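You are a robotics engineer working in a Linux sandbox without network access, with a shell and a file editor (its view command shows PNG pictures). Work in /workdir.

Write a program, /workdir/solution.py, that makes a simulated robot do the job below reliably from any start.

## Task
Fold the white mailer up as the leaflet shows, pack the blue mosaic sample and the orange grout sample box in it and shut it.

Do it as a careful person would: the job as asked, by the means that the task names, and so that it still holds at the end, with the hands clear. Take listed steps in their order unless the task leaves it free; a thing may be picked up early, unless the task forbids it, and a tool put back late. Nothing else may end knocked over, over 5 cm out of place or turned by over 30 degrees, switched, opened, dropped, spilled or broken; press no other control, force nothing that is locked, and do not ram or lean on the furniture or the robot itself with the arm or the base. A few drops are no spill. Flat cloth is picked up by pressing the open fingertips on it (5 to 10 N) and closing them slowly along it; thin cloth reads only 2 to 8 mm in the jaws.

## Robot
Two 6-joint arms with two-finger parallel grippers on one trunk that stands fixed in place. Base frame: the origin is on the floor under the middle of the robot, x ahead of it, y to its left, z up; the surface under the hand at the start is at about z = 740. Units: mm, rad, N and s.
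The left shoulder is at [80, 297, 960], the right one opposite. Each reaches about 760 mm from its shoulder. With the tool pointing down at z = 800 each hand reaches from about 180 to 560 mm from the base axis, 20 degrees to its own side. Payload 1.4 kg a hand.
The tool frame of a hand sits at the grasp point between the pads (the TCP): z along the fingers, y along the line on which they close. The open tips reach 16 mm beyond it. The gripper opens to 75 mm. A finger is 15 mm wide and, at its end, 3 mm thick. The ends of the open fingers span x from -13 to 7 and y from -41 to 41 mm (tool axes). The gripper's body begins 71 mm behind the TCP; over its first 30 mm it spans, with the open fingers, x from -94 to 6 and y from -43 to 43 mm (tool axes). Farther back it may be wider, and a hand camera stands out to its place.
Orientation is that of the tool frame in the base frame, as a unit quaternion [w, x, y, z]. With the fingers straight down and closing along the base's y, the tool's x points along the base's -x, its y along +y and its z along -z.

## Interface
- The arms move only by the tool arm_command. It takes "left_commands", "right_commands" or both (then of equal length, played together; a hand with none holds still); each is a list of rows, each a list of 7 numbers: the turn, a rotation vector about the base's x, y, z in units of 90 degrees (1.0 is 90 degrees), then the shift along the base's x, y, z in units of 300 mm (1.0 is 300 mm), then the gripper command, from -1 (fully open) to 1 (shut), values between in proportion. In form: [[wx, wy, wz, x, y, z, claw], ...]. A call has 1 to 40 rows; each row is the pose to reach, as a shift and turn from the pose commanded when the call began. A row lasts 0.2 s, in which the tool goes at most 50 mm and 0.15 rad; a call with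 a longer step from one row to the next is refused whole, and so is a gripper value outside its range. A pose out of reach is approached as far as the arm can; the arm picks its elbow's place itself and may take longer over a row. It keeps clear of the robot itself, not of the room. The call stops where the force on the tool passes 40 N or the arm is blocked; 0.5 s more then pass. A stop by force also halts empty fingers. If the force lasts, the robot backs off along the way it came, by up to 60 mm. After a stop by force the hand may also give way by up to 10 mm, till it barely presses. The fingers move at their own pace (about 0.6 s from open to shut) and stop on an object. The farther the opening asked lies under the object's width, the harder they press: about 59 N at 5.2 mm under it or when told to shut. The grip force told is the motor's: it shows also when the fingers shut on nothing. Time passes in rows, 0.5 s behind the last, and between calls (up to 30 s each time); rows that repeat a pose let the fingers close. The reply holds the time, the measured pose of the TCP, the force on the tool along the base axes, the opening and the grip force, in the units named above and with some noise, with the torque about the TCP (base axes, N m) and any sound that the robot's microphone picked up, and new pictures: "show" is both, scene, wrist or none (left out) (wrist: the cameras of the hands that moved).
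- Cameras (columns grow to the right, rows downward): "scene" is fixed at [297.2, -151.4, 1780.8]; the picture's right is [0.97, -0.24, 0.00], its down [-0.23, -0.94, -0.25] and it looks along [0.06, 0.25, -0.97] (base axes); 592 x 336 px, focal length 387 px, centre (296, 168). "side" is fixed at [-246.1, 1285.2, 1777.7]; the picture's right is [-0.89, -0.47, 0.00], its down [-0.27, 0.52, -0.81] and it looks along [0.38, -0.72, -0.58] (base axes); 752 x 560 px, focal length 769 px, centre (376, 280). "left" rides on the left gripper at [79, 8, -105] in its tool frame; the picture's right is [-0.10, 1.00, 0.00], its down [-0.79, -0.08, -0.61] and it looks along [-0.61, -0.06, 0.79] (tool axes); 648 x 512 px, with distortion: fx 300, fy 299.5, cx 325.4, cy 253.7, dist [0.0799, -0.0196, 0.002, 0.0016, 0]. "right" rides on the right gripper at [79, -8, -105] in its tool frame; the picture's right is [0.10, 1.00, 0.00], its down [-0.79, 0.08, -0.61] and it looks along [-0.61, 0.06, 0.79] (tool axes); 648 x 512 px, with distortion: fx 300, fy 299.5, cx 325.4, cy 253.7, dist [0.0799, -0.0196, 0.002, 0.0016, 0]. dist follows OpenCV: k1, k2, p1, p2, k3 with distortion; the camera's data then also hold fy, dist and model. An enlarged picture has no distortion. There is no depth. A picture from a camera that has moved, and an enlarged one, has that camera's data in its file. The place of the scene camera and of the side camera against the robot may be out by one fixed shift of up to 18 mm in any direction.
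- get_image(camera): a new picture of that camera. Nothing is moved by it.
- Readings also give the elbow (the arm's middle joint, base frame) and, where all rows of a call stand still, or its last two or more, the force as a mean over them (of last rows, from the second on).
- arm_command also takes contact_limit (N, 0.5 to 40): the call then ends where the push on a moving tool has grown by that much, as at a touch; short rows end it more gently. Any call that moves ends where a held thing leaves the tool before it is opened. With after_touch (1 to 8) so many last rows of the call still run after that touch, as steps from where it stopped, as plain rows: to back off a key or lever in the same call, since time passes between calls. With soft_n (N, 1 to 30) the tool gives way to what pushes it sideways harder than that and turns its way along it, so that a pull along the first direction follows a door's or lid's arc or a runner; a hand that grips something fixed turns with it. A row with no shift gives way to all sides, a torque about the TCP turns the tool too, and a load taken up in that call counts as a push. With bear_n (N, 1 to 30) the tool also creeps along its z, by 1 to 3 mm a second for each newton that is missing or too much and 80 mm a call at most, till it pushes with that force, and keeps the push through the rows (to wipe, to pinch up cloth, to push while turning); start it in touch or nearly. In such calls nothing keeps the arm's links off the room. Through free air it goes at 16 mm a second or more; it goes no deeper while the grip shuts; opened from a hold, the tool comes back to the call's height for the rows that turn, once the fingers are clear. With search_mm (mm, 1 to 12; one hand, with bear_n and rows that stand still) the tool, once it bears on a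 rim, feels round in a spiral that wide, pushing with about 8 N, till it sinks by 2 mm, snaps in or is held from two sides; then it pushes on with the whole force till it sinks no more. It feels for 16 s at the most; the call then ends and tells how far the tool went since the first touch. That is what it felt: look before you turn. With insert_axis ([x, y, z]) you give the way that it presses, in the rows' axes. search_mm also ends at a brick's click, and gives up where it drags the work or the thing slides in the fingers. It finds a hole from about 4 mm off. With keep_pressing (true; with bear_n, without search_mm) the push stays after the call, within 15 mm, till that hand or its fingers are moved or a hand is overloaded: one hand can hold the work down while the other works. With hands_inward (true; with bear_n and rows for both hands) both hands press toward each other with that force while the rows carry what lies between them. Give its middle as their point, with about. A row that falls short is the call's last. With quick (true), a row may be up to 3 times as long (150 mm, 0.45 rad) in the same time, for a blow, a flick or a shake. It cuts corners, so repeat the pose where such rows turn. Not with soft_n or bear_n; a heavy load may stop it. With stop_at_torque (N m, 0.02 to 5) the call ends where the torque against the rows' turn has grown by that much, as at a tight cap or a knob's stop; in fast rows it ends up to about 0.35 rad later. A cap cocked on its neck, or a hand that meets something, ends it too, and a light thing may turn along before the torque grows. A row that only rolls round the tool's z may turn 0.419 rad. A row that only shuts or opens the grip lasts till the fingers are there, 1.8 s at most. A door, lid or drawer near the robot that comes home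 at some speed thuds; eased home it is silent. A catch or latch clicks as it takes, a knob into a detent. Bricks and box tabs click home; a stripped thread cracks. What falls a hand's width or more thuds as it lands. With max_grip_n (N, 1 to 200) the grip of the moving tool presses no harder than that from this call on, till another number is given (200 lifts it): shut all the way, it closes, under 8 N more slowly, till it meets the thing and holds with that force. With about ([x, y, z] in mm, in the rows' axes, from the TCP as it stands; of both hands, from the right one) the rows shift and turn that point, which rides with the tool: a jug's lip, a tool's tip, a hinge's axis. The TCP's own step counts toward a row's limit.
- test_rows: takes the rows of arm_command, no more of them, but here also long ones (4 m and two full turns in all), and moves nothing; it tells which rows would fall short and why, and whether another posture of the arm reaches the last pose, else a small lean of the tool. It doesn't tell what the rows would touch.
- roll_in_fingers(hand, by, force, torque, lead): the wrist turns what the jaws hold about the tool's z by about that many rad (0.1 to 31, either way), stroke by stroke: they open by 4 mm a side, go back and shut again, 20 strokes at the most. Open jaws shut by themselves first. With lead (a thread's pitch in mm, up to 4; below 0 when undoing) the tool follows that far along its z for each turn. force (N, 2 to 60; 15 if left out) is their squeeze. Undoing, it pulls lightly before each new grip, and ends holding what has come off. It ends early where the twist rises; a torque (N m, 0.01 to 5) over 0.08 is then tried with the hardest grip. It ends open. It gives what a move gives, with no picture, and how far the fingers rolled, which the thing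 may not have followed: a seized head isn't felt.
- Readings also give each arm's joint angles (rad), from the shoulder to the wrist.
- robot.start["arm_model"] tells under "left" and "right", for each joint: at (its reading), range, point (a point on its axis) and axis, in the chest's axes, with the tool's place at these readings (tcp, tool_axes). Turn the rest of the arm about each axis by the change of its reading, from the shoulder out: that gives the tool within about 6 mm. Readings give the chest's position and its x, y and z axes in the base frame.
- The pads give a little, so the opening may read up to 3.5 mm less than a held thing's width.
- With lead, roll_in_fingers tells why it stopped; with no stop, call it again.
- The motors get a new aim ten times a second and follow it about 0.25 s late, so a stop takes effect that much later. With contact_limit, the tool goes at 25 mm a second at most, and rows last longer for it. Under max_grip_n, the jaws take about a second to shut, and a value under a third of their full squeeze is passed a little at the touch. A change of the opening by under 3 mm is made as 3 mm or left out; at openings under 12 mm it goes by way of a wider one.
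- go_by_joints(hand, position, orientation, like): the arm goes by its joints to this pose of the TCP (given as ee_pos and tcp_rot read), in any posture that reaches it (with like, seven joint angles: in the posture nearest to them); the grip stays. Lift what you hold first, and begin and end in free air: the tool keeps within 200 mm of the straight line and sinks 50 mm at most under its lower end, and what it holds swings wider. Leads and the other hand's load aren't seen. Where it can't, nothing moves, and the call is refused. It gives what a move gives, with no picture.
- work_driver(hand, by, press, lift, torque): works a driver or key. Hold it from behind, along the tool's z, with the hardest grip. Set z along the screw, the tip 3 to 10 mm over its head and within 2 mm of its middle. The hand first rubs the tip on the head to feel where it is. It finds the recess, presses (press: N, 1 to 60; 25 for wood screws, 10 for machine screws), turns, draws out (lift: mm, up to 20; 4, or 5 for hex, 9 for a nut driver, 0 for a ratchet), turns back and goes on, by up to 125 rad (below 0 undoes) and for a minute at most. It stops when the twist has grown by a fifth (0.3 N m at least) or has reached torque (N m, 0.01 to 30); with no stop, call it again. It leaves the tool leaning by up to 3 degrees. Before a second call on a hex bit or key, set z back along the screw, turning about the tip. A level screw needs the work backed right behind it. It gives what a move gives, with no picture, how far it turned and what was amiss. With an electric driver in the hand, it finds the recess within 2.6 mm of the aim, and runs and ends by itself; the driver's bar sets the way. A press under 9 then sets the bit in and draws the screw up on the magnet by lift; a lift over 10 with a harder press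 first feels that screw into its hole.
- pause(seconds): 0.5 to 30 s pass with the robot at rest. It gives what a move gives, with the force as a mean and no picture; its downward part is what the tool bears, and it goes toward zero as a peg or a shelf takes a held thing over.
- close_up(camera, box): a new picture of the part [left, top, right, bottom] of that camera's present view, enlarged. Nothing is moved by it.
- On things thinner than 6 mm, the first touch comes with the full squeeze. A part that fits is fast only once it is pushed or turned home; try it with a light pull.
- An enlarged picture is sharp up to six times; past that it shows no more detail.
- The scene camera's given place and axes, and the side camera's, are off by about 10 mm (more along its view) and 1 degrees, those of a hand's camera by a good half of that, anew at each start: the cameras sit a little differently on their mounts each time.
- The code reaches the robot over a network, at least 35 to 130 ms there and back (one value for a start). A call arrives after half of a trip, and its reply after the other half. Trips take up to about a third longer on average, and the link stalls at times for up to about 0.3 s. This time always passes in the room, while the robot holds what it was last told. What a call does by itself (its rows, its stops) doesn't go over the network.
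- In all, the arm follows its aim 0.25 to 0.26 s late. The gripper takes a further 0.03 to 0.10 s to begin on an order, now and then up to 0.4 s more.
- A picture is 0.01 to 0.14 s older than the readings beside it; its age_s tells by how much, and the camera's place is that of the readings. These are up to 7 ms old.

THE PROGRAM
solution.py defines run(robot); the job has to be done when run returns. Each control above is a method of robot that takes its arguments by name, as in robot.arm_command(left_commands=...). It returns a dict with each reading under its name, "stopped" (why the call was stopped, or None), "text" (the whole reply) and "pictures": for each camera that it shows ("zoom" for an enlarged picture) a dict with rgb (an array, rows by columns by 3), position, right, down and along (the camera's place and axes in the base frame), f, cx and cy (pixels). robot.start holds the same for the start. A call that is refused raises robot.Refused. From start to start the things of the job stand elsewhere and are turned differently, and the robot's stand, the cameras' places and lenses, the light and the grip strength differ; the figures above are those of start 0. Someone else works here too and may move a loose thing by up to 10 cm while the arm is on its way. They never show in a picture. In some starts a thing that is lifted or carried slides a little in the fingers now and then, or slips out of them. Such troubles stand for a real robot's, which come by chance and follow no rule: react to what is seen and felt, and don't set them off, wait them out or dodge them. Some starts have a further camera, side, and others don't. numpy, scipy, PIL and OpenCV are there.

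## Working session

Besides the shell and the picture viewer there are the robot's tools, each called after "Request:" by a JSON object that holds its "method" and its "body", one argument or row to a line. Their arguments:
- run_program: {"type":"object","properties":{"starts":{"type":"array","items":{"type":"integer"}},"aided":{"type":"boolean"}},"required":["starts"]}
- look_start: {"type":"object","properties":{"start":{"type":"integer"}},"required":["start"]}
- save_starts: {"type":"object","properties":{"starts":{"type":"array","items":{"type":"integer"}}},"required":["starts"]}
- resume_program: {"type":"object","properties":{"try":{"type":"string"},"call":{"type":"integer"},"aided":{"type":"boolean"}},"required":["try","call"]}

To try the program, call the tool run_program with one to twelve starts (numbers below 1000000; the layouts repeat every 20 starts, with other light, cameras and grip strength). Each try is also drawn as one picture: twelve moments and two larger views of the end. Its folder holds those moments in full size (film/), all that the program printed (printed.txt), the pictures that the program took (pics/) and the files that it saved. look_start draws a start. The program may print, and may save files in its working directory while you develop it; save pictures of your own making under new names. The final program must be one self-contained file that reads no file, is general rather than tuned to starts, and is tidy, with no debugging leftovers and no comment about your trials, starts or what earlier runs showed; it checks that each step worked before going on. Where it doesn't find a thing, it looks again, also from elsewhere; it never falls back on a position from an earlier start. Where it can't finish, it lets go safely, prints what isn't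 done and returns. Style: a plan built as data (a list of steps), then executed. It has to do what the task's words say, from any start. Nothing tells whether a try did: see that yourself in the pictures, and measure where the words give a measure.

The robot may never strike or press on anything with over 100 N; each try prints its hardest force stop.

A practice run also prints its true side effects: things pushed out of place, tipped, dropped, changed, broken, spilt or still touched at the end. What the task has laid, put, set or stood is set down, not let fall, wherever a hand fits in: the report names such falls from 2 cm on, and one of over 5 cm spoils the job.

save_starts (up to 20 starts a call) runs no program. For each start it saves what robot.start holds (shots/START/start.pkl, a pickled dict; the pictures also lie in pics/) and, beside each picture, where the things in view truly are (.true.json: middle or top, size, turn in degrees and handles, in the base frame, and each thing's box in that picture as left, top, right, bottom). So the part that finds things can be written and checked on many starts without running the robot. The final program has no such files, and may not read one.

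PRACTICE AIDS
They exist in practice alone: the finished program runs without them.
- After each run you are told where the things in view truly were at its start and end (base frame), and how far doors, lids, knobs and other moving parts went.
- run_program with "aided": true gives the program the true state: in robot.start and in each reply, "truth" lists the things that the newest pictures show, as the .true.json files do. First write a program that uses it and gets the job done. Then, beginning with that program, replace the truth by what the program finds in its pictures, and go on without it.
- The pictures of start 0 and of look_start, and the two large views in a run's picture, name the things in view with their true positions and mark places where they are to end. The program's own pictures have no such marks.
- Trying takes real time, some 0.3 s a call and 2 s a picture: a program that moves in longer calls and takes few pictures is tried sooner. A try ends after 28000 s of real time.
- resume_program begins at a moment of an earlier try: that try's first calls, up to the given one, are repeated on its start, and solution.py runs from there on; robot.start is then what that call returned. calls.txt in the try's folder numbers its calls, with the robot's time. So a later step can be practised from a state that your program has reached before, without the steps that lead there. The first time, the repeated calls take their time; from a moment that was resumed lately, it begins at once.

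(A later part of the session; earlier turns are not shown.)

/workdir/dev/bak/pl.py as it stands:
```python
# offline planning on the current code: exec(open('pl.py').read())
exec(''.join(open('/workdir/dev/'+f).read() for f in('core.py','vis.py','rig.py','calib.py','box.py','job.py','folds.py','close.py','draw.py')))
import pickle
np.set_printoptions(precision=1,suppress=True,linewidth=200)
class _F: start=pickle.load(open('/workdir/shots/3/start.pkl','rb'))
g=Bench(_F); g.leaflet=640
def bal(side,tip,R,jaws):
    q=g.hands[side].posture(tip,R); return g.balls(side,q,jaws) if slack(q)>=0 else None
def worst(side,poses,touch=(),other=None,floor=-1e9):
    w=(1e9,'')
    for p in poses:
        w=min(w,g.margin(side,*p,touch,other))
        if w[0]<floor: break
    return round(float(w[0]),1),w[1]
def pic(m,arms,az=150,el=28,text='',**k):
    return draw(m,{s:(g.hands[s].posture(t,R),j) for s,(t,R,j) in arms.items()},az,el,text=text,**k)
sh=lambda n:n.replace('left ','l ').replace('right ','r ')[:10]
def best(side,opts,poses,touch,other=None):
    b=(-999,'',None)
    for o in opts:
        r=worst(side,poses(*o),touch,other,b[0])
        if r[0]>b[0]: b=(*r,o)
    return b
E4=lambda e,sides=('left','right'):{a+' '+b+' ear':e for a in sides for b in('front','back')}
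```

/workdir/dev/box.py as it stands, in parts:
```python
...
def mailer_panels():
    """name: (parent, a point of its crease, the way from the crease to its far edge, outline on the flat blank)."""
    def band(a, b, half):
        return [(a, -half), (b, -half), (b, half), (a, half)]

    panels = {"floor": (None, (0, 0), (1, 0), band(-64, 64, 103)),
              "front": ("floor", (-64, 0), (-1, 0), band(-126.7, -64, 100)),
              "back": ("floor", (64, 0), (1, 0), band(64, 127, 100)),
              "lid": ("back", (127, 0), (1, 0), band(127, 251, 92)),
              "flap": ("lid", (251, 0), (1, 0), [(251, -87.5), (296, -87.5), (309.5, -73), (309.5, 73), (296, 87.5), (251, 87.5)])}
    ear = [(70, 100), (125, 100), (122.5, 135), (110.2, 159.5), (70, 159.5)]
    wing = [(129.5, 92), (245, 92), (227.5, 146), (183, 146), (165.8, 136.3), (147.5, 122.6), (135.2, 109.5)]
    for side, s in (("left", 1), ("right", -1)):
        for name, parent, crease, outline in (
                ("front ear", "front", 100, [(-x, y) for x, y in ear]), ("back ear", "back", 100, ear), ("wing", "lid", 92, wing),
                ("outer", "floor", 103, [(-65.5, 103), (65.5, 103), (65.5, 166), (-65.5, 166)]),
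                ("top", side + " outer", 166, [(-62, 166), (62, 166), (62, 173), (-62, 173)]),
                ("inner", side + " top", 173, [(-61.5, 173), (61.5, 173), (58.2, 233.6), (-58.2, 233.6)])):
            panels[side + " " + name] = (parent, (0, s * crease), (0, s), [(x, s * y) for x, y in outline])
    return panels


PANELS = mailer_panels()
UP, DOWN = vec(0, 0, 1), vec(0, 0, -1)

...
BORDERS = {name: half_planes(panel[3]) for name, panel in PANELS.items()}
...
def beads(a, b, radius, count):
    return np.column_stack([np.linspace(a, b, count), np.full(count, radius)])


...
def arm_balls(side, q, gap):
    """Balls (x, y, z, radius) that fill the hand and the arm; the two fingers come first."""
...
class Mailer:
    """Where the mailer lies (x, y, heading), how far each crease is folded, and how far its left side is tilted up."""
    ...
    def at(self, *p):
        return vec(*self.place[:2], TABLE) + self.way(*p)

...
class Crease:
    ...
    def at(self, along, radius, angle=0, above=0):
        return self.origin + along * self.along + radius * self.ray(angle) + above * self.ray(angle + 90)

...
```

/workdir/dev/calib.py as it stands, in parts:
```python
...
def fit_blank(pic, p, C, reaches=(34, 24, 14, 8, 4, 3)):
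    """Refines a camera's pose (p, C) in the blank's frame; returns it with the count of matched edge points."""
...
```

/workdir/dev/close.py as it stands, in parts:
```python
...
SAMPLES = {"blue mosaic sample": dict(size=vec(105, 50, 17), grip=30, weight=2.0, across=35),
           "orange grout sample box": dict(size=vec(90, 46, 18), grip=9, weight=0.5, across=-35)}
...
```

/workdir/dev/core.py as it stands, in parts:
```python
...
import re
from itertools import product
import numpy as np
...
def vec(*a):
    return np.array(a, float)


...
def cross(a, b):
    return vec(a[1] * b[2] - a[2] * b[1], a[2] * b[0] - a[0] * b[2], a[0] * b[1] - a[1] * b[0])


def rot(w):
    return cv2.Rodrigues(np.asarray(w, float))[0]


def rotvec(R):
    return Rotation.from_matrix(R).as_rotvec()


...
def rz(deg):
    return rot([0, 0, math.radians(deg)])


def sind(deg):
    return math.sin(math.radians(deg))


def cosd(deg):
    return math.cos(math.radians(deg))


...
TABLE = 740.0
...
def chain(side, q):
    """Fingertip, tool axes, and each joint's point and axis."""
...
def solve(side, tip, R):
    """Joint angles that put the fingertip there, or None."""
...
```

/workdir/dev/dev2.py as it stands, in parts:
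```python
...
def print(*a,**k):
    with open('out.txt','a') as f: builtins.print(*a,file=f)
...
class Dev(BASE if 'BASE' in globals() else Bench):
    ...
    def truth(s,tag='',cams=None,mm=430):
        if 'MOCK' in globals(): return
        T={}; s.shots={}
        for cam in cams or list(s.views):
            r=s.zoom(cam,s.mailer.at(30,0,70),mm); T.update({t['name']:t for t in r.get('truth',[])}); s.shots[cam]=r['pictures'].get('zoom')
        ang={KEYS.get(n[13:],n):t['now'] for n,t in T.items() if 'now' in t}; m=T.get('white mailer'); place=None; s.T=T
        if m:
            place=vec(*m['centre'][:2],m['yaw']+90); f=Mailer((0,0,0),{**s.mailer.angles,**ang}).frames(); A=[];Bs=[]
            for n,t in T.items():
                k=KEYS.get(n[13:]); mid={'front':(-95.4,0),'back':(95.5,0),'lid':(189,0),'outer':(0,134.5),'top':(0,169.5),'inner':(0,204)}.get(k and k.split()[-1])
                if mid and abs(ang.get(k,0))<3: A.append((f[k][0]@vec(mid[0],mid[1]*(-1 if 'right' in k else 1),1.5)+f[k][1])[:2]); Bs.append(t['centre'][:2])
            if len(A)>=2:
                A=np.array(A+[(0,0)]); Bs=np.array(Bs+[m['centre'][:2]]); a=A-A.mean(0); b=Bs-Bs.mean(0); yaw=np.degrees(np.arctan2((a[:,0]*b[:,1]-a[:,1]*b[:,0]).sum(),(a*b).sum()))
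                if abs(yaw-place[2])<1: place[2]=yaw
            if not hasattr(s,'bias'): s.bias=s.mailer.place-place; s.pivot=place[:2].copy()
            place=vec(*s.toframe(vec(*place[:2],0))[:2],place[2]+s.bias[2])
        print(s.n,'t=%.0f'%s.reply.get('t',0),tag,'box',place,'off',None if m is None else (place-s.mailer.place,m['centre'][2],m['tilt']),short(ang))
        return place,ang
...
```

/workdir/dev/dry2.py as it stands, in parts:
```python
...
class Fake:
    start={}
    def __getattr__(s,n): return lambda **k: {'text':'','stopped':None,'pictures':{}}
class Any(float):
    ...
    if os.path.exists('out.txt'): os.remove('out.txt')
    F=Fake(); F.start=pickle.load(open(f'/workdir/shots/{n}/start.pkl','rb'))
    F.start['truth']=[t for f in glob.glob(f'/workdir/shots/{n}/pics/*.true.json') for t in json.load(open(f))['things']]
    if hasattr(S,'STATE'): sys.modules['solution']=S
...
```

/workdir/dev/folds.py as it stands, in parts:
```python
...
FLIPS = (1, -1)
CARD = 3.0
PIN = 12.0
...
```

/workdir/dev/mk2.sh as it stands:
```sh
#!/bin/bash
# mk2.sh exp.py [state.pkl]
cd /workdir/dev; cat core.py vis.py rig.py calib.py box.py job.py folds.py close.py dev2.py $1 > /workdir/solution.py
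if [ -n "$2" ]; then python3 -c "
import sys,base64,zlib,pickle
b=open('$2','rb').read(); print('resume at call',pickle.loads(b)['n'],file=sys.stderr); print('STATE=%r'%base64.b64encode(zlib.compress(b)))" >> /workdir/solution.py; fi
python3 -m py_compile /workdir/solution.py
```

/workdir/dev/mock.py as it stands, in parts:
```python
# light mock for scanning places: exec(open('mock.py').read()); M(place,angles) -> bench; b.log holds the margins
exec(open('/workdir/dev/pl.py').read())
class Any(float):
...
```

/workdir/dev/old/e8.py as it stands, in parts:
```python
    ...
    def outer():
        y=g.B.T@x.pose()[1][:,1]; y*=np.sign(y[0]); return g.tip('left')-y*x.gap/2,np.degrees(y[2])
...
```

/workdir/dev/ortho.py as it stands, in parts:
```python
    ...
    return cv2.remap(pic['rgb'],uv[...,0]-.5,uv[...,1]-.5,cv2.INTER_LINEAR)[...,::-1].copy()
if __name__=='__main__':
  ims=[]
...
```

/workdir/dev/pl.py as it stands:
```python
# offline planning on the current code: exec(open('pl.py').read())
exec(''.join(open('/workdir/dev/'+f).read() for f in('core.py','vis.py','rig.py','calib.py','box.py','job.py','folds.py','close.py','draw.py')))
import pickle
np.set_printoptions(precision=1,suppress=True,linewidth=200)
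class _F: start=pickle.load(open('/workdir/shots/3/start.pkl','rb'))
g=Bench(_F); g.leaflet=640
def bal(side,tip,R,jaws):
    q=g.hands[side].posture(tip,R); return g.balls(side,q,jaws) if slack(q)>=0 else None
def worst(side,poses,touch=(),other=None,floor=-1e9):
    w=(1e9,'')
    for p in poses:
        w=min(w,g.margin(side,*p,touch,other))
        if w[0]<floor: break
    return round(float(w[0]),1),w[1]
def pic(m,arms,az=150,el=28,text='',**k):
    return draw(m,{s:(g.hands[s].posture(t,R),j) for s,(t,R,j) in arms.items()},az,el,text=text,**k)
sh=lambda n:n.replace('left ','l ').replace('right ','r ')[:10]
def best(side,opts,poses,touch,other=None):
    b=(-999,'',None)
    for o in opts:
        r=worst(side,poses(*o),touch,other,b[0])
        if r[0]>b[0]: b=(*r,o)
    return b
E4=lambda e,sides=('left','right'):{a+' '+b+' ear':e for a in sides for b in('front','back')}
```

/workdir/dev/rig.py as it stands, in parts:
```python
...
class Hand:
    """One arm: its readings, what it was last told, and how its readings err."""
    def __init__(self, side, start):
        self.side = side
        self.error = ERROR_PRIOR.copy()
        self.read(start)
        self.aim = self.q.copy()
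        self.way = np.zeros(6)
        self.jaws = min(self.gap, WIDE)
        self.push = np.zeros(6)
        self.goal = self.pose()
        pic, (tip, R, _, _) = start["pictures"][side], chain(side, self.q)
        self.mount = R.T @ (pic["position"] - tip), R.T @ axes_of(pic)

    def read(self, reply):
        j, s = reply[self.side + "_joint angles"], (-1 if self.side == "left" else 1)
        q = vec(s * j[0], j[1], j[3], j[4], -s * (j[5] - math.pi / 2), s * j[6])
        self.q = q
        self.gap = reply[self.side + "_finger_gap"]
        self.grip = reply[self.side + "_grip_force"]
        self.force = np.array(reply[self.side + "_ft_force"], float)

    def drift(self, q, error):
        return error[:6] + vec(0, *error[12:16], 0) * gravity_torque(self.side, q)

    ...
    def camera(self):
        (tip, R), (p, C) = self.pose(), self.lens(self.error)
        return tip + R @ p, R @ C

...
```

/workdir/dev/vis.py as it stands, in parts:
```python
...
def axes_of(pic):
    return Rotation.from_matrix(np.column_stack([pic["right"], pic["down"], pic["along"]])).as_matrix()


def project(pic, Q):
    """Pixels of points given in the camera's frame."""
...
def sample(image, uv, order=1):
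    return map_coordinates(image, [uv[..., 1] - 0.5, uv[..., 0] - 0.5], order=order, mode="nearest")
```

View /tmp/m.png

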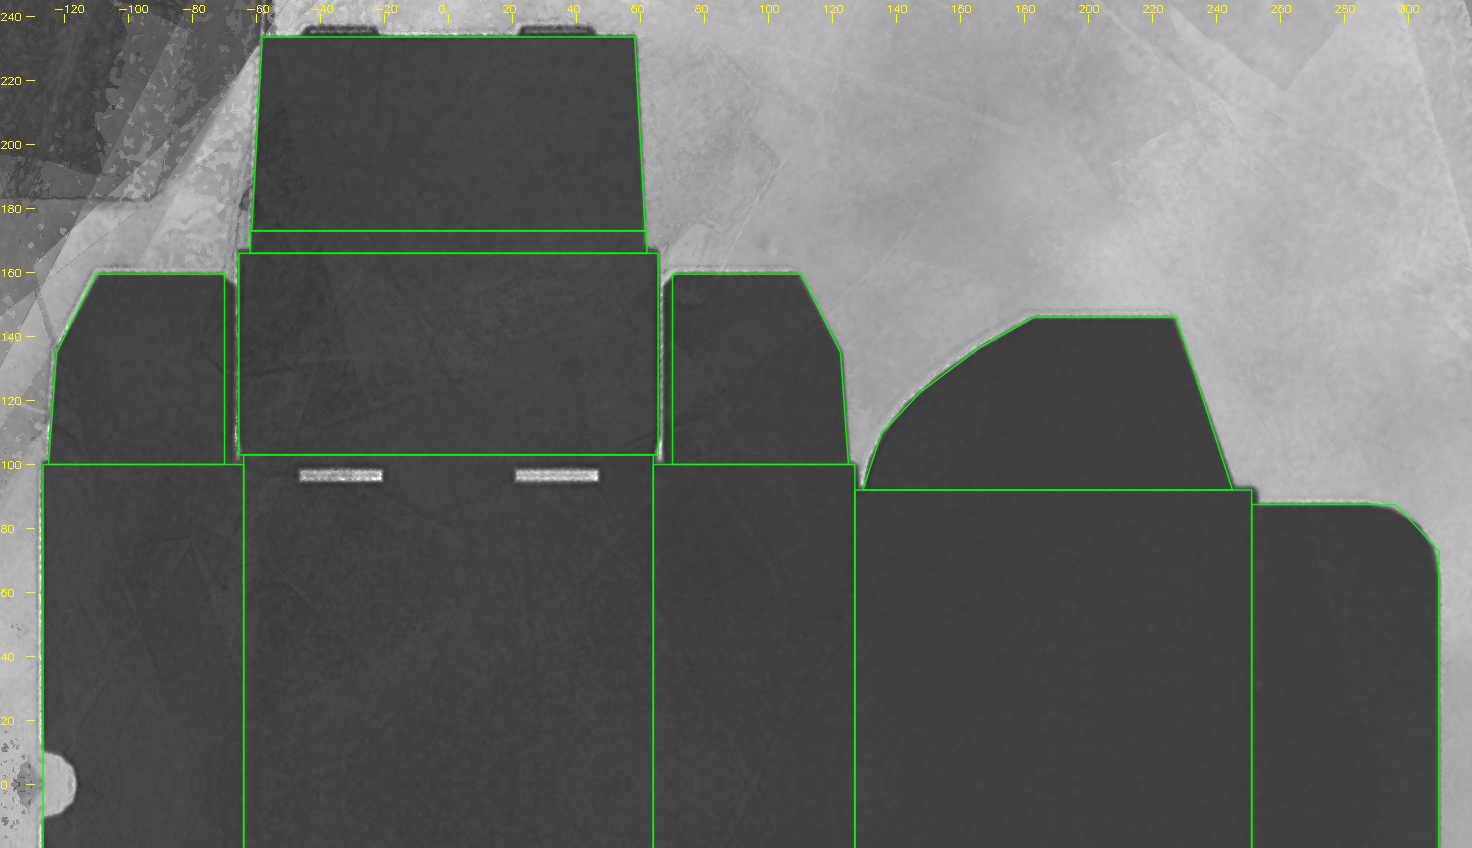

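```bash
cd /workdir/dev; sed -i 's/ear = \[(70, 100), (125, 100), (122.5, 135), (110.2, 159.5), (70, 159.5)\]/ear = [(67.3, 100), (125, 100), (122.5, 135), (110.2, 159.5), (67.3, 159.5)]/' box.py
cat > see.py <<'E'


# ---------------------------------------------------------------- seeing the mailer

NAMES = list(PANELS)
LOOSE = [name for name in NAMES[1:] if not name.endswith(("outer", "top", "inner"))]


def rim_points():
    """Points round each panel on the flat blank: x, y, outward normal, panel, and whether they lie on a crease."""
    rows = []
    for k, (name, (_, _, _, outline)) in enumerate(PANELS.items()):
        creases = [(vec(*p), vec(*way)) for other, (parent, p, way, _) in PANELS.items() if parent and name in (other, parent)]
        for a, b, n in zip(np.array(outline, float), np.roll(outline, -1, 0), BORDERS[name][0]):
            count = int(np.linalg.norm(b - a) / 6)
            bent = any(abs((a - p) @ way) + abs((b - p) @ way) < 0.1 for p, way in creases)
            for x, y in (a + (b - a) * (i + 0.5) / count for i in range(count)):
                notch, tab = x < -126 and abs(y) < 11, abs(y) > 233 and 20 < abs(x) < 47
                if not (notch or tab or name.endswith("top") or name == "floor"):
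                    rows.append((x, y, *n, k, bent))
    for x, s, (y, n) in product((-42, -34, -26, 26, 34, 42), (1, -1), ((99, -1), (94.6, 1))):
        rows.append((x, s * y, 0, s * n, 0, False))
    return np.array(rows, float)


RIM = rim_points()
RIM_PANEL, RIM_BENT = RIM[:, 4].astype(int), RIM[:, 5] > 0
FENCES = np.array([np.resize(np.column_stack(BORDERS[name]), (7, 3)) for name in NAMES])


def branch(name):
    """The panels that turn with this one."""
    return [NAMES.index(name)] + [k for child in NAMES if PANELS[child][0] == name for k in branch(child)]


def state_of(mailer):
    return np.r_[mailer.place, [mailer.angles[name] for name in NAMES[1:]]]


def posed(states):
    """Turns and shifts of all panels (state, panel, ...) for rows of x, y, heading and crease angles."""
    def turns(axis, degrees):
        return Rotation.from_rotvec(np.outer(np.radians(degrees), axis)).as_matrix()

    R, t = [turns(UP, states[:, 2])], [np.column_stack([states[:, :2], np.full(len(states), TABLE)])]
    for k, name in enumerate(NAMES[1:]):
        parent, point, way, _ = PANELS[name]
        R0, t0, hinge = R[NAMES.index(parent)], t[NAMES.index(parent)], vec(*point, 1.5)
        R.append(R0 @ turns(cross(vec(*way, 0), UP), states[:, 3 + k]))
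        t.append(t0 + R0 @ hinge - R[-1] @ hinge)
    return np.stack(R, 1), np.stack(t, 1)


def first_hits(R, t, eye, points, own):
    """For rays from the eye through the points: where (1 at the point) each first meets a panel other than its own."""
    E, Q = np.einsum("pi,pij->pj", eye - t, R)[:, None], (points - t[:, None]) @ R
    share = (1.5 - E[..., 2]) / (Q[..., 2] - E[..., 2] + 1e-9)
    spot = E[..., :2] + share[..., None] * (Q - E)[..., :2]
    hit = (share > 0) & ((spot @ FENCES[..., :2].transpose(0, 2, 1) - FENCES[:, None, :, 2]).max(2) < 0.8)
    hit[own, np.arange(len(points))] = False
    return np.where(hit, share, 9).min(0)


class View:
    """A picture's colour steps from white card to the warmer table or cut edge, and what the robot hides in it."""

    def __init__(self, pic, eye, axes, balls, doubt):
        self.pic, self.eye, self.axes, self.doubt, self.maps = pic, eye, axes, doubt, {}
        self.size = vec(*pic["rgb"].shape[1::-1])
        self.centres, self.radii = balls[:, :3] - eye, balls[:, 3]

    @cached_property
    def logs(self):
        return np.log(cv2.GaussianBlur(self.pic["rgb"].astype(np.float32), (0, 0), 0.8) + 10)

    @cached_property
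    def slopes(self):
        tint = self.logs[..., 0] - self.logs[..., 2]
        return cv2.Sobel(tint, -1, 1, 0) / 8, cv2.Sobel(tint, -1, 0, 1) / 8

    def pixels(self, points):
        return project(self.pic, (points - self.eye) @ self.axes)

    def shows(self, points):
        ways = points - self.eye
        far, uv = np.linalg.norm(ways, axis=1)[:, None], self.pixels(points)
        along = ways / far @ self.centres.T
        hidden = (along > 0) & (along < far + self.radii) & ((self.centres ** 2).sum(1) - along ** 2 < self.radii ** 2)
        return ~hidden.any(1) & (ways @ self.axes[:, 2] > 25) & (uv > 5).all(1) & (uv < self.size - 5).all(1)

    def normals(self, points, along, outward):
        uv = self.pixels(points)
        n = (self.pixels(points + along) - uv)[:, ::-1] * [1, -1]
        return n * (np.sign(((self.pixels(points + outward) - uv) * n).sum(1)) / (np.linalg.norm(n, axis=1) + 1e-9))[:, None]

    def rims(self, state):
        """The rim points that should show a step: their places in their panels' frames, their panels and their normals in the picture."""
        R, t = (a[0] for a in posed(state[None]))
        F, shift = R[RIM_PANEL], t[RIM_PANEL]
        inner = np.einsum("ni,ni->n", self.eye - shift, F[:, :, 2]) > 1.5
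        local = np.column_stack([RIM[:, :2] + 1.5 * RIM[:, 2:4] * RIM_BENT[:, None], CARD * inner])
        points, outward = np.einsum("nij,nj->ni", F, local) + shift, np.einsum("nij,nj->ni", F[:, :, :2], RIM[:, 2:4])
        along, back = np.cross(outward, F[:, :, 2]), self.eye - points
        far = np.linalg.norm(back, axis=1)
        keep = self.shows(points) & ~(RIM_BENT & inner) & (np.abs((along * back).sum(1)) < 0.92 * far)
        keep[keep] = first_hits(R, t, self.eye, (points - outward)[keep], RIM_PANEL[keep]) > 1 - 1 / far[keep]
        across = np.cross(along, back)
        across *= (np.sign((across * outward).sum(1)) / (np.linalg.norm(across, axis=1) + 1e-9))[:, None]
        open_air = first_hits(R, t, self.eye, (points + 3 * across)[keep], RIM_PANEL[keep]) > 8
        keep[keep] = open_air | (~RIM_BENT & ((outward * back).sum(1) > 0.35 * far) | (RIM_PANEL == 0))[keep]
        return local[keep], RIM_PANEL[keep], self.normals(points[keep], along[keep], across[keep])

    def steps(self, uv, n):
        gx, gy = (sample(g, uv) for g in self.slopes)
        return gx * n[..., 0] + gy * n[..., 1] - 1.2 * np.abs(gx * n[..., 1] - gy * n[..., 0])

    def support(self, uv, n, radius):
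        """How clear a step with about that normal lies within radius pixels, from 0 to 1."""
        radius = int(np.clip(round(radius), 1, 30))
        if radius not in self.maps:
            (gx, gy), disc = self.slopes, cv2.getStructuringElement(cv2.MORPH_ELLIPSE, (2 * radius + 1,) * 2)
            if 0 not in self.maps:
                ways = [(cosd(a), sind(a)) for a in np.arange(0, 360, 22.5)]
                self.maps[0] = [np.clip((gx * c + gy * s - np.abs(gx * s - gy * c) - 0.012) * 7000, 0, 255).astype(np.uint8) for c, s in ways]
            self.maps[radius] = np.array([cv2.blur(cv2.dilate(m, disc), (radius | 1,) * 2) for m in self.maps[0]])
        sector = np.round(np.arctan2(n[..., 1], n[..., 0]) * 8 / math.pi).astype(int) % 16
        u, v = (np.clip(uv[..., i], 0, self.size[i] - 1).astype(int) for i in (0, 1))
        return self.maps[radius][sector, v, u] / 255


def rim_places(states, local, panels):
    R, t = posed(states)
    points = np.empty((len(states), len(local), 3))
    for k in np.unique(panels):
        points[:, panels == k] = local[panels == k] @ R[:, k].transpose(0, 2, 1) + t[:, k, None]
    return points


def scores(views, state, states, slop, panels=None, most=400):
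    """How well each of the states, which lie round state, explains the steps in the views; slop is in mm."""
    total = np.zeros(len(states))
    for view in views:
        local, owner, n = view.rims(state)
        mine = np.flatnonzero(np.isin(owner, panels) | (panels is None))
        mine = mine[::len(mine) // most + 1]
        if len(mine):
            scale = view.pic["f"] / np.median((rim_places(state[None], local[mine], owner[mine])[0] - view.eye) @ view.axes[:, 2])
            for k in range(0, len(states), 2000):
                uv = view.pixels(rim_places(states[k:k + 2000], local[mine], owner[mine]))
                total[k:k + 2000] += (view.support(uv, n[mine], scale * math.hypot(slop, view.doubt)) - 0.35).sum(1)
    return total


def grid(state, ranges):
    """States round this one; ranges maps a state's index to (reach, step)."""
    axes = [step * np.arange(-int(reach / step), int(reach / step) + 1) for reach, step in ranges.values()]
    states = np.tile(state, (math.prod(map(len, axes)), 1))
    states[:, list(ranges)] += np.stack(np.meshgrid(*axes), -1).reshape(len(states), -1)
    return states


def leverage(view, state, local, owner, n):
    """How far (pixels along their normals) rim points move with each part of the state and with a shift of the camera."""
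    points = rim_places(state + 0.05 * np.vstack([np.zeros(len(state)), np.eye(len(state))]), local, owner)
    uv = view.pixels(np.concatenate([points, points[0] + 0.05 * np.eye(3)[:, None]]))
    return uv[0], ((uv[1:] - uv[0]) * n).sum(2).T / 0.05


def information(view, J, weights):
    """What weighted rim points tell of the state, with the camera's own error taken out."""
    H = J.T @ (J * weights[:, None])
    gain = np.linalg.solve(H[-3:, -3:] + np.eye(3) / view.doubt ** 2, H[-3:, :-3]).T
    return H[:-3, :-3] - gain @ H[-3:, :-3], gain


def refine(views, prior, spread, state):
    """Fits the state to the nearest steps; returns it with its covariance and the counts of rim points (sought, found) on each panel."""
    shifts = np.zeros((len(views), 3))
    for reach in (6, 4, 3, 2.5, 2):
        H, g, counts, parts = np.diag(spread ** -2.0), (prior - state) / spread ** 2, np.zeros((2, len(NAMES))), []
        for view, shift in zip(views, shifts):
            local, owner, n = view.rims(state)
            uv, J = leverage(view, state, local, owner, n)
            s = (J[:, -3:] @ shift)[:, None] + np.arange(-reach, reach + 0.01, 0.5)
            steps = view.steps(uv[:, None] + s[..., None] * n[:, None], n[:, None])
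            rows, k = np.arange(len(s)), np.argmax(np.minimum(steps, 0.06 + 0.2 * steps) * (1 - 0.4 * np.linspace(-1, 1, s.shape[1]) ** 2), 1)
            inside, k = (k > 0) & (k < s.shape[1] - 1), np.clip(k, 1, s.shape[1] - 2)
            a, b, c = (steps[rows, k + i] for i in (-1, 0, 1))
            miss = s[rows, k] + 0.5 * np.clip(0.5 * (a - c) / np.minimum(a - 2 * b + c, -1e-4), -1, 1)
            found = inside * np.clip((b - 0.012) / 0.02, 0, 1) / (1 + ((miss - J[:, -3:] @ shift) / (0.6 * reach)) ** 4)
            weights = found / 1.5 ** 2
            part, gain = information(view, J, weights)
            pull = J.T @ (weights * miss)
            H, g = H + part, g + pull[:-3] - gain @ pull[-3:]
            counts += [np.bincount(owner, w, len(NAMES)) for w in (None, found)]
            parts.append((J, weights, miss))
        change = np.linalg.solve(H, g)
        state = state + change
        for view, shift, (J, weights, miss) in zip(views, shifts, parts):
            K = J[:, -3:] * weights[:, None]
            shift[:] = np.linalg.solve(K.T @ J[:, -3:] + np.eye(3) / view.doubt ** 2, K.T @ (miss - J[:, :-3] @ change))
    return state, np.linalg.inv(H), counts


def spreads(moved, doubted):
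    return vec(moved, moved, moved / 3, *[doubted.get(name, 2.0 if name in LOOSE else 0.01) for name in NAMES[1:]])


def fit_mailer(views, prior, moved, doubted):
    """The mailer's state, sought round the prior: its place by moved mm, the doubted creases by so many degrees."""
    spread, state = spreads(moved, doubted), prior

    def search(ranges, slop, panels=None):
        states = grid(state, ranges)
        return states[np.argmax(scores(views, state, states, slop, panels, 3e6 // len(states)) - 1.5 * (((states - prior) / spread) ** 2).sum(1))]

    sure = [k for k in range(len(NAMES)) if not any(k in branch(name) for name in doubted)]
    reach, slop = 2.5 * moved, 9
    while slop > 1.5:
        slop = np.clip(reach / 5, 1.5, 8)
        state = search({0: (reach, slop), 1: (reach, slop), 2: (min(reach / 2.5, 45), slop / 2.5)}, 0.8 * slop, sure)
        reach = 1.5 * slop
    for share, slop in ((2.5, 3), (0.7, 1.5)):
        for name in sorted({"back", "lid", "front", *doubted}, key=NAMES.index):
            child = {"back": "lid", "lid": "flap"}.get(name)
            ranges = {NAMES.index(n) + 2: (share * spread[NAMES.index(n) + 2], slop / 2) for n in (name, child) if n}
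            state = search(ranges, slop, branch(name))
    return refine(views, prior, spread, state)
E
sed -i 's/^from itertools import product/from functools import cached_property\nfrom itertools import product/' core.py
sed -i 's/^CARD = 3.0$//' folds.py; sed -i 's/^UP, DOWN = vec(0, 0, 1), vec(0, 0, -1)/CARD = 3.0\nUP, DOWN = vec(0, 0, 1), vec(0, 0, -1)/' box.py
sed -i "s/'box.py','job.py'/'box.py','see.py','job.py'/" pl.py; sed -i 's/box.py job.py/box.py see.py job.py/' mk2.sh
cat >> see.py <<'E'


def cover(side, q, gap, margin):
    """Balls that hide what an arm hides."""
    _, _, P, _ = chain(side, q)
    balls = np.vstack([arm_balls(side, q, gap), beads(P[2], P[1], 38, 8)])
    return balls + np.outer(np.minimum(margin + 0.2 * balls[:, 3], margin + 6), (0, 0, 0, 1))
E
cat > ev.py <<'E'
# offline evaluation of see.py on saved looks: ev.py [-d] files
exec(open('/workdir/dev/pl.py').read())
import sys,glob,json,time,re
def hands_of(d):
    H={}
    for h,v in d['hands'].items(): x=Hand.__new__(Hand); x.__dict__.update(v); H[h]=x
    return H
_cal={}
def camcal(n,bias):
    if n not in _cal:
        st=pickle.load(open(f'/workdir/shots/{n}/start.pkl','rb')); T=[t for f in glob.glob(f'/workdir/shots/{n}/pics/*.true.json') for t in json.load(open(f))['things'] if t['name']=='white mailer'][0]
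        m0=Mailer((*T['centre'][:2],T['yaw']+90)); m=Mailer(m0.place+bias); _cal[n]={}
        f=glob.glob(f'/workdir/runs/065_start{n}/look_022.pkl'); pics=pickle.load(open(f[0],'rb'))['shots'] if f else st['pictures']
        for k in('scene','side'):
            if k in pics:
                pic=pics[k]; B=rz(m0.place[2]); p0,C0=B.T@(pic['position']-m0.at(0,0,0)),B.T@axes_of(pic); p,C,I,cnt,sh=fit_blank(pic,p0,C0,(14,8,4,3,2))
                W=np.diag([1/12**2]*3+[1/3.5**2]*3); d=np.r_[p-p0,200*rotvec(C@C0.T)]; d=np.linalg.solve(I/4+W,I/4@d); p,C=p0+d[:3],rot(d[3:]/200)@C0
                _cal[n][k]=(m.at(*p)-pic['position'],rz(m.place[2])@C@axes_of(pic).T)
    return _cal[n]
def views_of(d,n,which):
    H=hands_of(d); V={}; cal=camcal(n,d['bias'])
    for k,pic in d['shots'].items():
        if k not in which or pic is None: continue
        balls=np.vstack([cover(s,h.q+h.drift(h.q,h.error),h.gap,2 if s==k else 7) for s,h in H.items()])
        if k in H:
            eye,C=H[k].camera(); balls=balls[np.linalg.norm(balls[:,:3]-eye,axis=1)>balls[:,3]+12]; V[k]=View(pic,eye,C,balls,1.3)
        else: V[k]=View(pic,pic['position']+cal[k][0],cal[k][1]@axes_of(pic),balls,1.5)
    return V
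def overlay(v,state,h=336):
    im=v.pic['rgb'].copy(); local,owner,n=v.rims(state)
    if len(local):
        uv=v.pixels(rim_places(state[None],local,owner)[0]); s=v.support(uv,n,2)
        for p,q in zip(uv,s): cv2.circle(im,tuple((p*8-4).astype(int)),10,(0,255,0) if q>.5 else (255,0,255),-1,cv2.LINE_AA,3)
    return cv2.resize(im,(int(im.shape[1]*h/im.shape[0]),h),interpolation=cv2.INTER_AREA)
ab=lambda k:''.join(w[0] for w in k.split()).upper()+('l' if k=='flap' else '')
if __name__=='__main__':
  rows=[]; which=[a[2:].split(',') for a in sys.argv if a[:2]=='-c']; which=which[0] if which else ('scene','side','left','right'); rng=np.random.default_rng(0)
  for f in [a for a in sys.argv[1:] if a[0]!='-']:
    d=pickle.load(open(f,'rb')); n=int(re.search(r'start(\d+)',f)[1]); V=views_of(d,n,which); t=time.time()
    true=state_of(Mailer(*d['true'])); prior=true.copy(); doubted={k:10 for k in d['expect']}
    prior+=rng.normal(size=len(true))*spreads(4,doubted)*0.8
    x,cov,c=fit_mailer(list(V.values()),prior,4,doubted); sd=np.sqrt(np.diag(cov)); e=x-true
    print(f[-22:-4].replace('start','').replace('look_',''),'%.1fs'%(time.time()-t),e[:3],sd[:3],'%d/%d'%(c[1].sum(),c[0].sum()),' '.join('%s%s=%.0f:%+.1f(%.1f %d/%d)'%('*'*(k in doubted),ab(k),true[i+2],e[i+2],sd[i+2],c[1][branch(k)].sum(),c[0][branch(k)].sum()) for i,k in enumerate(NAMES) if i and (k in doubted or abs(e[i+2])>3)))
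    if '-d' in sys.argv: r=np.hstack([overlay(v,x) for v in V.values()]); rows.append(np.pad(r,((0,0),(0,max(0,1900-r.shape[1])),(0,0)))[:,:1900])
  if rows: cv2.imwrite('/tmp/m.png',np.vstack(rows)[...,::-1])
E
python3 ev.py ../runs/065_start*/look* ../runs/05[4-8]*/look* ../runs/06[4689]_start3/look* ../runs/07[34]*/look* 2>&1 | cut -c1-200
```

```text
Traceback (most recent call last):
  File "/workdir/dev/ev.py", line 42, in <module>
    x,cov,c=fit_mailer(list(V.values()),prior,4,doubted); sd=np.sqrt(np.diag(cov)); e=x-true
            ~~~~~~~~~~^^^^^^^^^^^^^^^^^^^^^^^^^^^^^^^^^^
  File "<string>", line 878, in fit_mailer
  File "<string>", line 872, in search
  File "<string>", line 802, in scores
TypeError: slice indices must be integers or None or have an __index__ method
```

```bash
cd /workdir/dev; sed -i 's/3e6 \/\/ len(states)/3000000 \/\/ len(states)/' see.py; python3 ev.py ../runs/065_start*/look* ../runs/05[4-8]*/look* ../runs/06[4689]_start3/look* ../runs/07[34]*/look* 2>&1 | cut -c1-200
```

```text
65_1/022 0.4s [-1.9  1.   0.1] [0.8 0.8 0. ] 262/513 
65_1/046 0.4s [-1.   2.4  0. ] [0.8 0.8 0.1] 217/419 *LBE=16:-1.1(1.0 18/24)
65_1/068 0.4s [-4.7  5.4  0.1] [0.9 0.9 0. ] 234/439 
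65_1/082 0.4s [-4.6  6.3 -0. ] [0.8 0.9 0.1] 235/521 
65_1/104 0.4s [-9.   7.4 -0. ] [0.8 0.8 0.1] 340/815 *B=88:-0.5(0.4 135/410) *L=-1:+0.9(0.6 115/326)
65_1/130 0.4s [-8.9  7.2  0. ] [0.8 0.9 0.1] 298/503 *LFE=0:+1.3(0.8 27/32)
5_10/022 0.3s [ 0.3 -0.4  0.2] [0.8 0.8 0. ] 579/609 
5_10/043 0.4s [0.9 0.5 0.2] [0.8 0.8 0. ] 531/566 *LBE=17:-0.3(0.5 36/43)
5_10/063 0.4s [1.3 0.6 0.4] [0.8 0.9 0. ] 398/437 
5_10/077 0.3s [1.5 0.7 0.2] [0.7 0.9 0.1] 338/443 LFE=1:-3.1(2.0 0/3)
65_4/022 0.3s [ 0.2 -0.   0.4] [1.  1.  0.1] 267/543 
65_4/044 0.4s [1.5 0.4 0.5] [1.  1.  0.1] 226/492 *LBE=18:-1.3(0.9 25/53)
65_4/062 0.3s [0.8 2.6 0.7] [0.9 0.9 0.1] 225/437 
65_4/075 0.5s [1.6 3.4 0.4] [0.8 0.9 0.1] 265/555 F=1:-4.6(1.2 30/75)
54_3/046 0.4s [ 0.1  1.3 -0.1] [0.8 0.8 0.1] 337/371 *LBE=17:-1.0(0.5 37/45)
54_3/064 0.3s [-3.5  1.8  0.2] [0.9 0.8 0.1] 312/359 
54_3/079 0.3s [-2.5  0.8  0. ] [0.8 0.8 0.1] 326/442 
54_3/110 0.3s [-4.1  2.4  0.1] [0.8 0.9 0.1] 296/428 *B=87:+0.5(0.8 104/210) *L=-2:-0.7(1.1 92/168)
55_3/134 0.3s [-2.9  1.7  0.1] [0.8 0.8 0. ] 402/454 *LFE=17:+1.1(1.0 20/24)
55_3/149 0.3s [-1.8  0.7  0.1] [0.9 0.8 0.1] 274/343 
55_3/180 0.6s [-1.2 -0.1  0.2] [0.7 0.8 0.1] 398/537 B=84:-4.4(0.5 174/268) *LBE=84:+0.7(0.3 33/49)
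55_3/199 0.5s [-1.   1.5  0.2] [0.7 0.8 0.1] 357/514 B=84:-3.8(0.4 136/241) *LFE=85:+1.5(0.7 18/34)
56_3/181 0.5s [-0.8 -0.5  0.2] [0.7 0.8 0.1] 369/530 B=84:-3.1(0.5 163/262) *LBE=89:+0.5(0.3 36/54)
56_3/201 0.5s [-0.7  0.2  0.2] [0.7 0.8 0.1] 379/532 *LFE=90:+1.1(0.4 30/41)
56_3/212 0.5s [-0.7  1.1  0.3] [0.7 0.8 0.1] 368/490 *B=89:+0.8(0.5 130/200)
58_3/267 0.4s [-1.7  0.9  0. ] [0.7 0.7 0.1] 316/430 
58_3/287 0.5s [-1.9  0.7  0.1] [0.7 0.7 0.1] 357/503 *RBE=95:+0.1(0.5 32/41)
58_3/307 0.4s [-1.6  0.9 -0.1] [0.7 0.7 0.1] 286/404 *RFE=88:+0.7(2.3 13/15)
58_3/314 0.4s [-0.9  2.  -0. ] [0.7 0.7 0.1] 354/479 
64_3/359 0.5s [-1.2  1.3  0.6] [0.7 0.7 0.1] 271/382 
66_3/430 0.4s [-0.9 -0.7  0.3] [0.9 0.7 0.1] 212/387 F=89:-8.3(0.6 19/94)
66_3/442 0.2s [1.3 0.1 0.3] [1.1 1.4 0.2] 158/190 RBE=90:+3.6(2.0 0/0)
66_3/470 0.3s [0.6 1.6 0.1] [0.8 1.  0.1] 148/206 LBE=90:-3.9(2.0 0/0)
66_3/494 0.3s [1.5 0.4 0.1] [0.9 1.  0.1] 142/203 
66_3/506 0.3s [-1.2  3.2 -0.2] [0.9 1.2 0.1] 224/292 *L=2:+1.9(1.1 96/135) *Fl=42:-1.5(0.6 66/81)
68_3/449 0.2s [1.3 0.6 0.2] [1.1 1.4 0.2] 159/190 B=86:+3.4(0.7 70/86)
68_3/473 0.3s [0.9 0.8 0.1] [0.8 1.  0.1] 146/201 
68_3/493 0.3s [1.5 0.7 0.1] [0.9 1.  0.1] 136/199 
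68_3/527 0.4s [-0.1  1.2 -0.2] [0.7 0.7 0.1] 281/402 LFE=90:-5.4(0.7 6/30) *LW=2:+0.7(0.7 26/28)
69_3/509 0.3s [0.2 3.8 0. ] [0.9 1.2 0.1] 203/255 *L=-1:+1.5(1.1 94/117) *Fl=54:-1.8(0.7 58/65)
69_3/539 0.4s [-0.   1.3  0.2] [0.7 0.8 0.1] 313/427 LBE=90:-4.8(0.7 6/16) *LW=96:+1.1(0.6 44/56)
69_3/579 0.4s [0.4 0.3 0.2] [0.8 0.7 0.1] 374/479 RFE=90:-4.1(1.1 5/15) *RW=95:+1.5(0.6 55/88)
69_3/586 0.4s [-0.4  0.3 -0.1] [0.7 0.7 0.1] 427/557 LFE=90:-3.9(0.7 3/10)
69_3/613 0.5s [-0.6  1.4 -0.4] [0.7 0.7 0.1] 255/362 *L=18:-0.4(0.6 110/174) *Fl=59:+0.5(0.7 52/74) LBE=90:-3.1(0.8 1/5)
69_3/626 0.4s [-0.4  1.  -0.4] [0.7 0.7 0.1] 256/372 *L=5:-1.3(1.3 119/182) *Fl=46:-1.0(0.8 66/95) LBE=90:-3.6(0.8 1/5)
69_3/633 0.3s [ 0.8  1.2 -0.1] [0.7 0.7 0.1] 330/425 
69_3/638 0.3s [ 0.6  1.2 -0. ] [0.7 0.7 0.1] 336/428 
73_3/507 0.3s [ 0.8 -0.1 -0.1] [0.8 0.8 0.1] 287/387 
73_3/522 0.4s [ 0.6 -0.1  0.1] [0.7 0.8 0.1] 333/454 *L=-4:+1.5(0.5 127/179) *Fl=78:-2.7(0.5 77/86)
73_3/529 0.4s [0.5 0.  0.1] [0.7 0.8 0.1] 367/529 
73_3/537 0.3s [0.9 0.2 0.6] [0.8 0.8 0.1] 275/366 RBE=90:-4.4(1.1 4/13)
73_3/577 0.3s [ 0.6 -0.2  0.1] [0.8 0.8 0.1] 238/346 *LW=98:+2.2(0.6 23/42) RFE=90:-4.3(2.0 0/0)
73_3/617 0.4s [ 1.1 -0.2  0.2] [0.8 0.7 0.1] 301/442 LFE=90:+3.0(2.0 0/3) *RW=94:+1.9(0.8 39/68)
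73_3/624 0.3s [ 0.4 -0.4 -0. ] [0.8 0.7 0.1] 399/517 RFE=90:-4.1(1.1 4/17)
74_3/653 0.4s [-0.  -0.3 -0.3] [0.7 0.8 0.2] 179/250 *L=24:-3.1(0.8 82/115)
74_3/693 0.4s [ 0.4 -0.8  0.1] [0.7 0.9 0.1] 178/237 *L=91:-4.9(0.5 69/100) *Fl=89:+23.0(10.0 0/2) LBE=90:-3.0(0.7 1/5) RBE=90:-5.1(2.0 0/0)
74_3/700 0.3s [ 1.5 -2.8 -0.1] [0.7 0.8 0.1] 319/366 RFE=90:-3.5(2.0 0/0)
74_3/705 0.3s [ 1.4 -2.6 -0.1] [0.7 0.8 0.1] 316/364 
```

```bash
cd /workdir/dev; python3 ev.py -d ../runs/055*/look_180.pkl ../runs/066*/look_430.pkl ../runs/074*/look_693.pkl ../runs/065_start4/look_075.pkl 2>&1 | cut -c1-200
```

```text
55_3/180 0.6s [-0.9  0.1  0.2] [0.7 0.8 0.1] 389/543 B=84:-4.1(0.5 173/268) *LBE=84:+0.7(0.3 33/49)
66_3/430 0.5s [ 0.7 -0.   0.3] [0.8 0.7 0.1] 253/388 
74_3/693 0.4s [ 0.7 -0.8  0.1] [0.7 0.8 0.1] 157/204 *L=91:+6.1(10.0 44/49) *Fl=89:+2.1(10.0 0/1) LW=98:+3.1(2.0 0/0)
65_4/075 0.5s [1.4 3.3 0.4] [0.8 1.  0.1] 267/546 F=1:-4.4(1.2 30/76)
```

View /tmp/m.png

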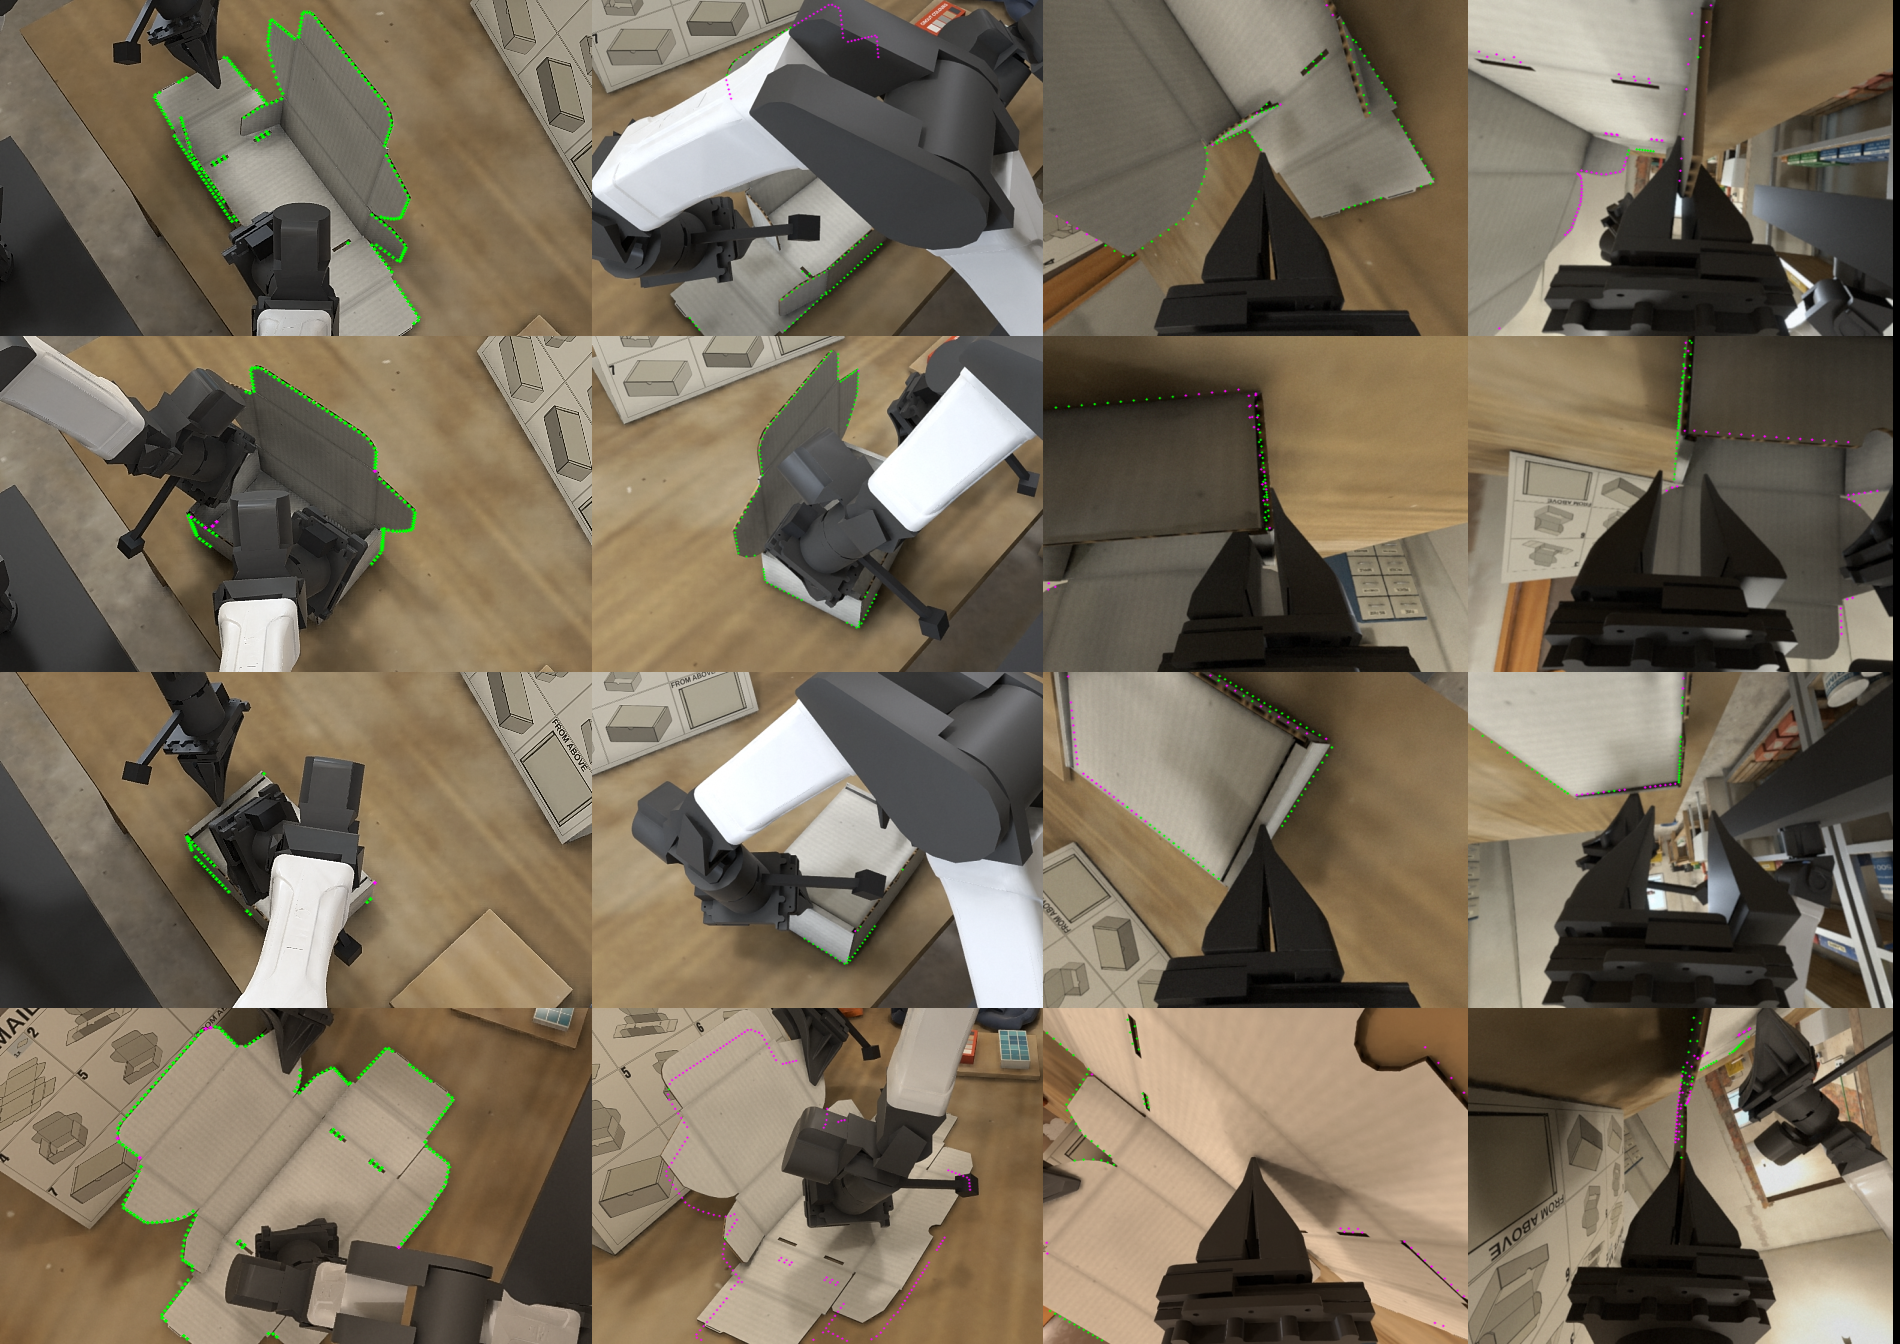

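```bash
cd /workdir/dev; cat > /tmp/v4.py <<'E'
exec(open('/workdir/dev/pl.py').read())
import glob,json
ims=[]
for n in range(20):
    st=pickle.load(open(f'/workdir/shots/{n}/start.pkl','rb')); T={t['name']:t for f in glob.glob(f'/workdir/shots/{n}/pics/*.true.json') for t in json.load(open(f))['things']}
    c=np.mean([T[k]['centre'] for k in SAMPLES],0)
    for k in ('right','scene','side'):
        if k not in st['pictures']: continue
        pic=st['pictures'][k]; X,Y=np.meshgrid(np.arange(130,-130,-1.4),np.arange(130,-130,-1.4),indexing='ij')
        uv=project(pic,(np.stack([X+c[0],Y+c[1],X*0+769],-1)-pic['position'])@axes_of(pic)).astype(np.float32)
        im=cv2.remap(pic['rgb'],uv[...,0],uv[...,1],cv2.INTER_LINEAR)
        if (im.max(2)>70).mean()>0.6:
            cv2.putText(im,'%d %s'%(n,k),(2,12),0,0.45,(255,255,0)); ims.append(im)
    if n<3: print({k:(T[k]['centre'],T[k]['size'],T[k]['yaw']) for k in SAMPLES},[k for k in T if 'mailer' not in k])
ims=ims[:45]; ims+=[ims[0]*0]*(-len(ims)%9)
cv2.imwrite('/tmp/m.png',np.vstack([np.hstack(ims[i:i+9]) for i in range(0,len(ims),9)])[...,::-1])
E
python3 /tmp/v4.py
```

```text
{'blue mosaic sample': ([332.0, -121.0, 760.0], [105.0, 50.0, 17.0], -90.0), 'orange grout sample box': ([422.0, -124.0, 761.0], [90.0, 46.0, 18.0], -95.0)} ['blue mosaic sample', 'orange grout sample box', 'blue work shorts']
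{'blue mosaic sample': ([261.0, -256.0, 760.0], [105.0, 50.0, 17.0], -86.0), 'orange grout sample box': ([351.0, -252.0, 761.0], [90.0, 46.0, 18.0], -91.0)} ['blue mosaic sample', 'orange grout sample box', 'sample board', 'blue work shorts']
{'blue mosaic sample': ([230.0, -182.0, 760.0], [105.0, 50.0, 17.0], -85.0), 'orange grout sample box': ([319.0, -177.0, 761.0], [90.0, 46.0, 18.0], -90.0)} ['blue mosaic sample', 'orange grout sample box', 'sample board']
```

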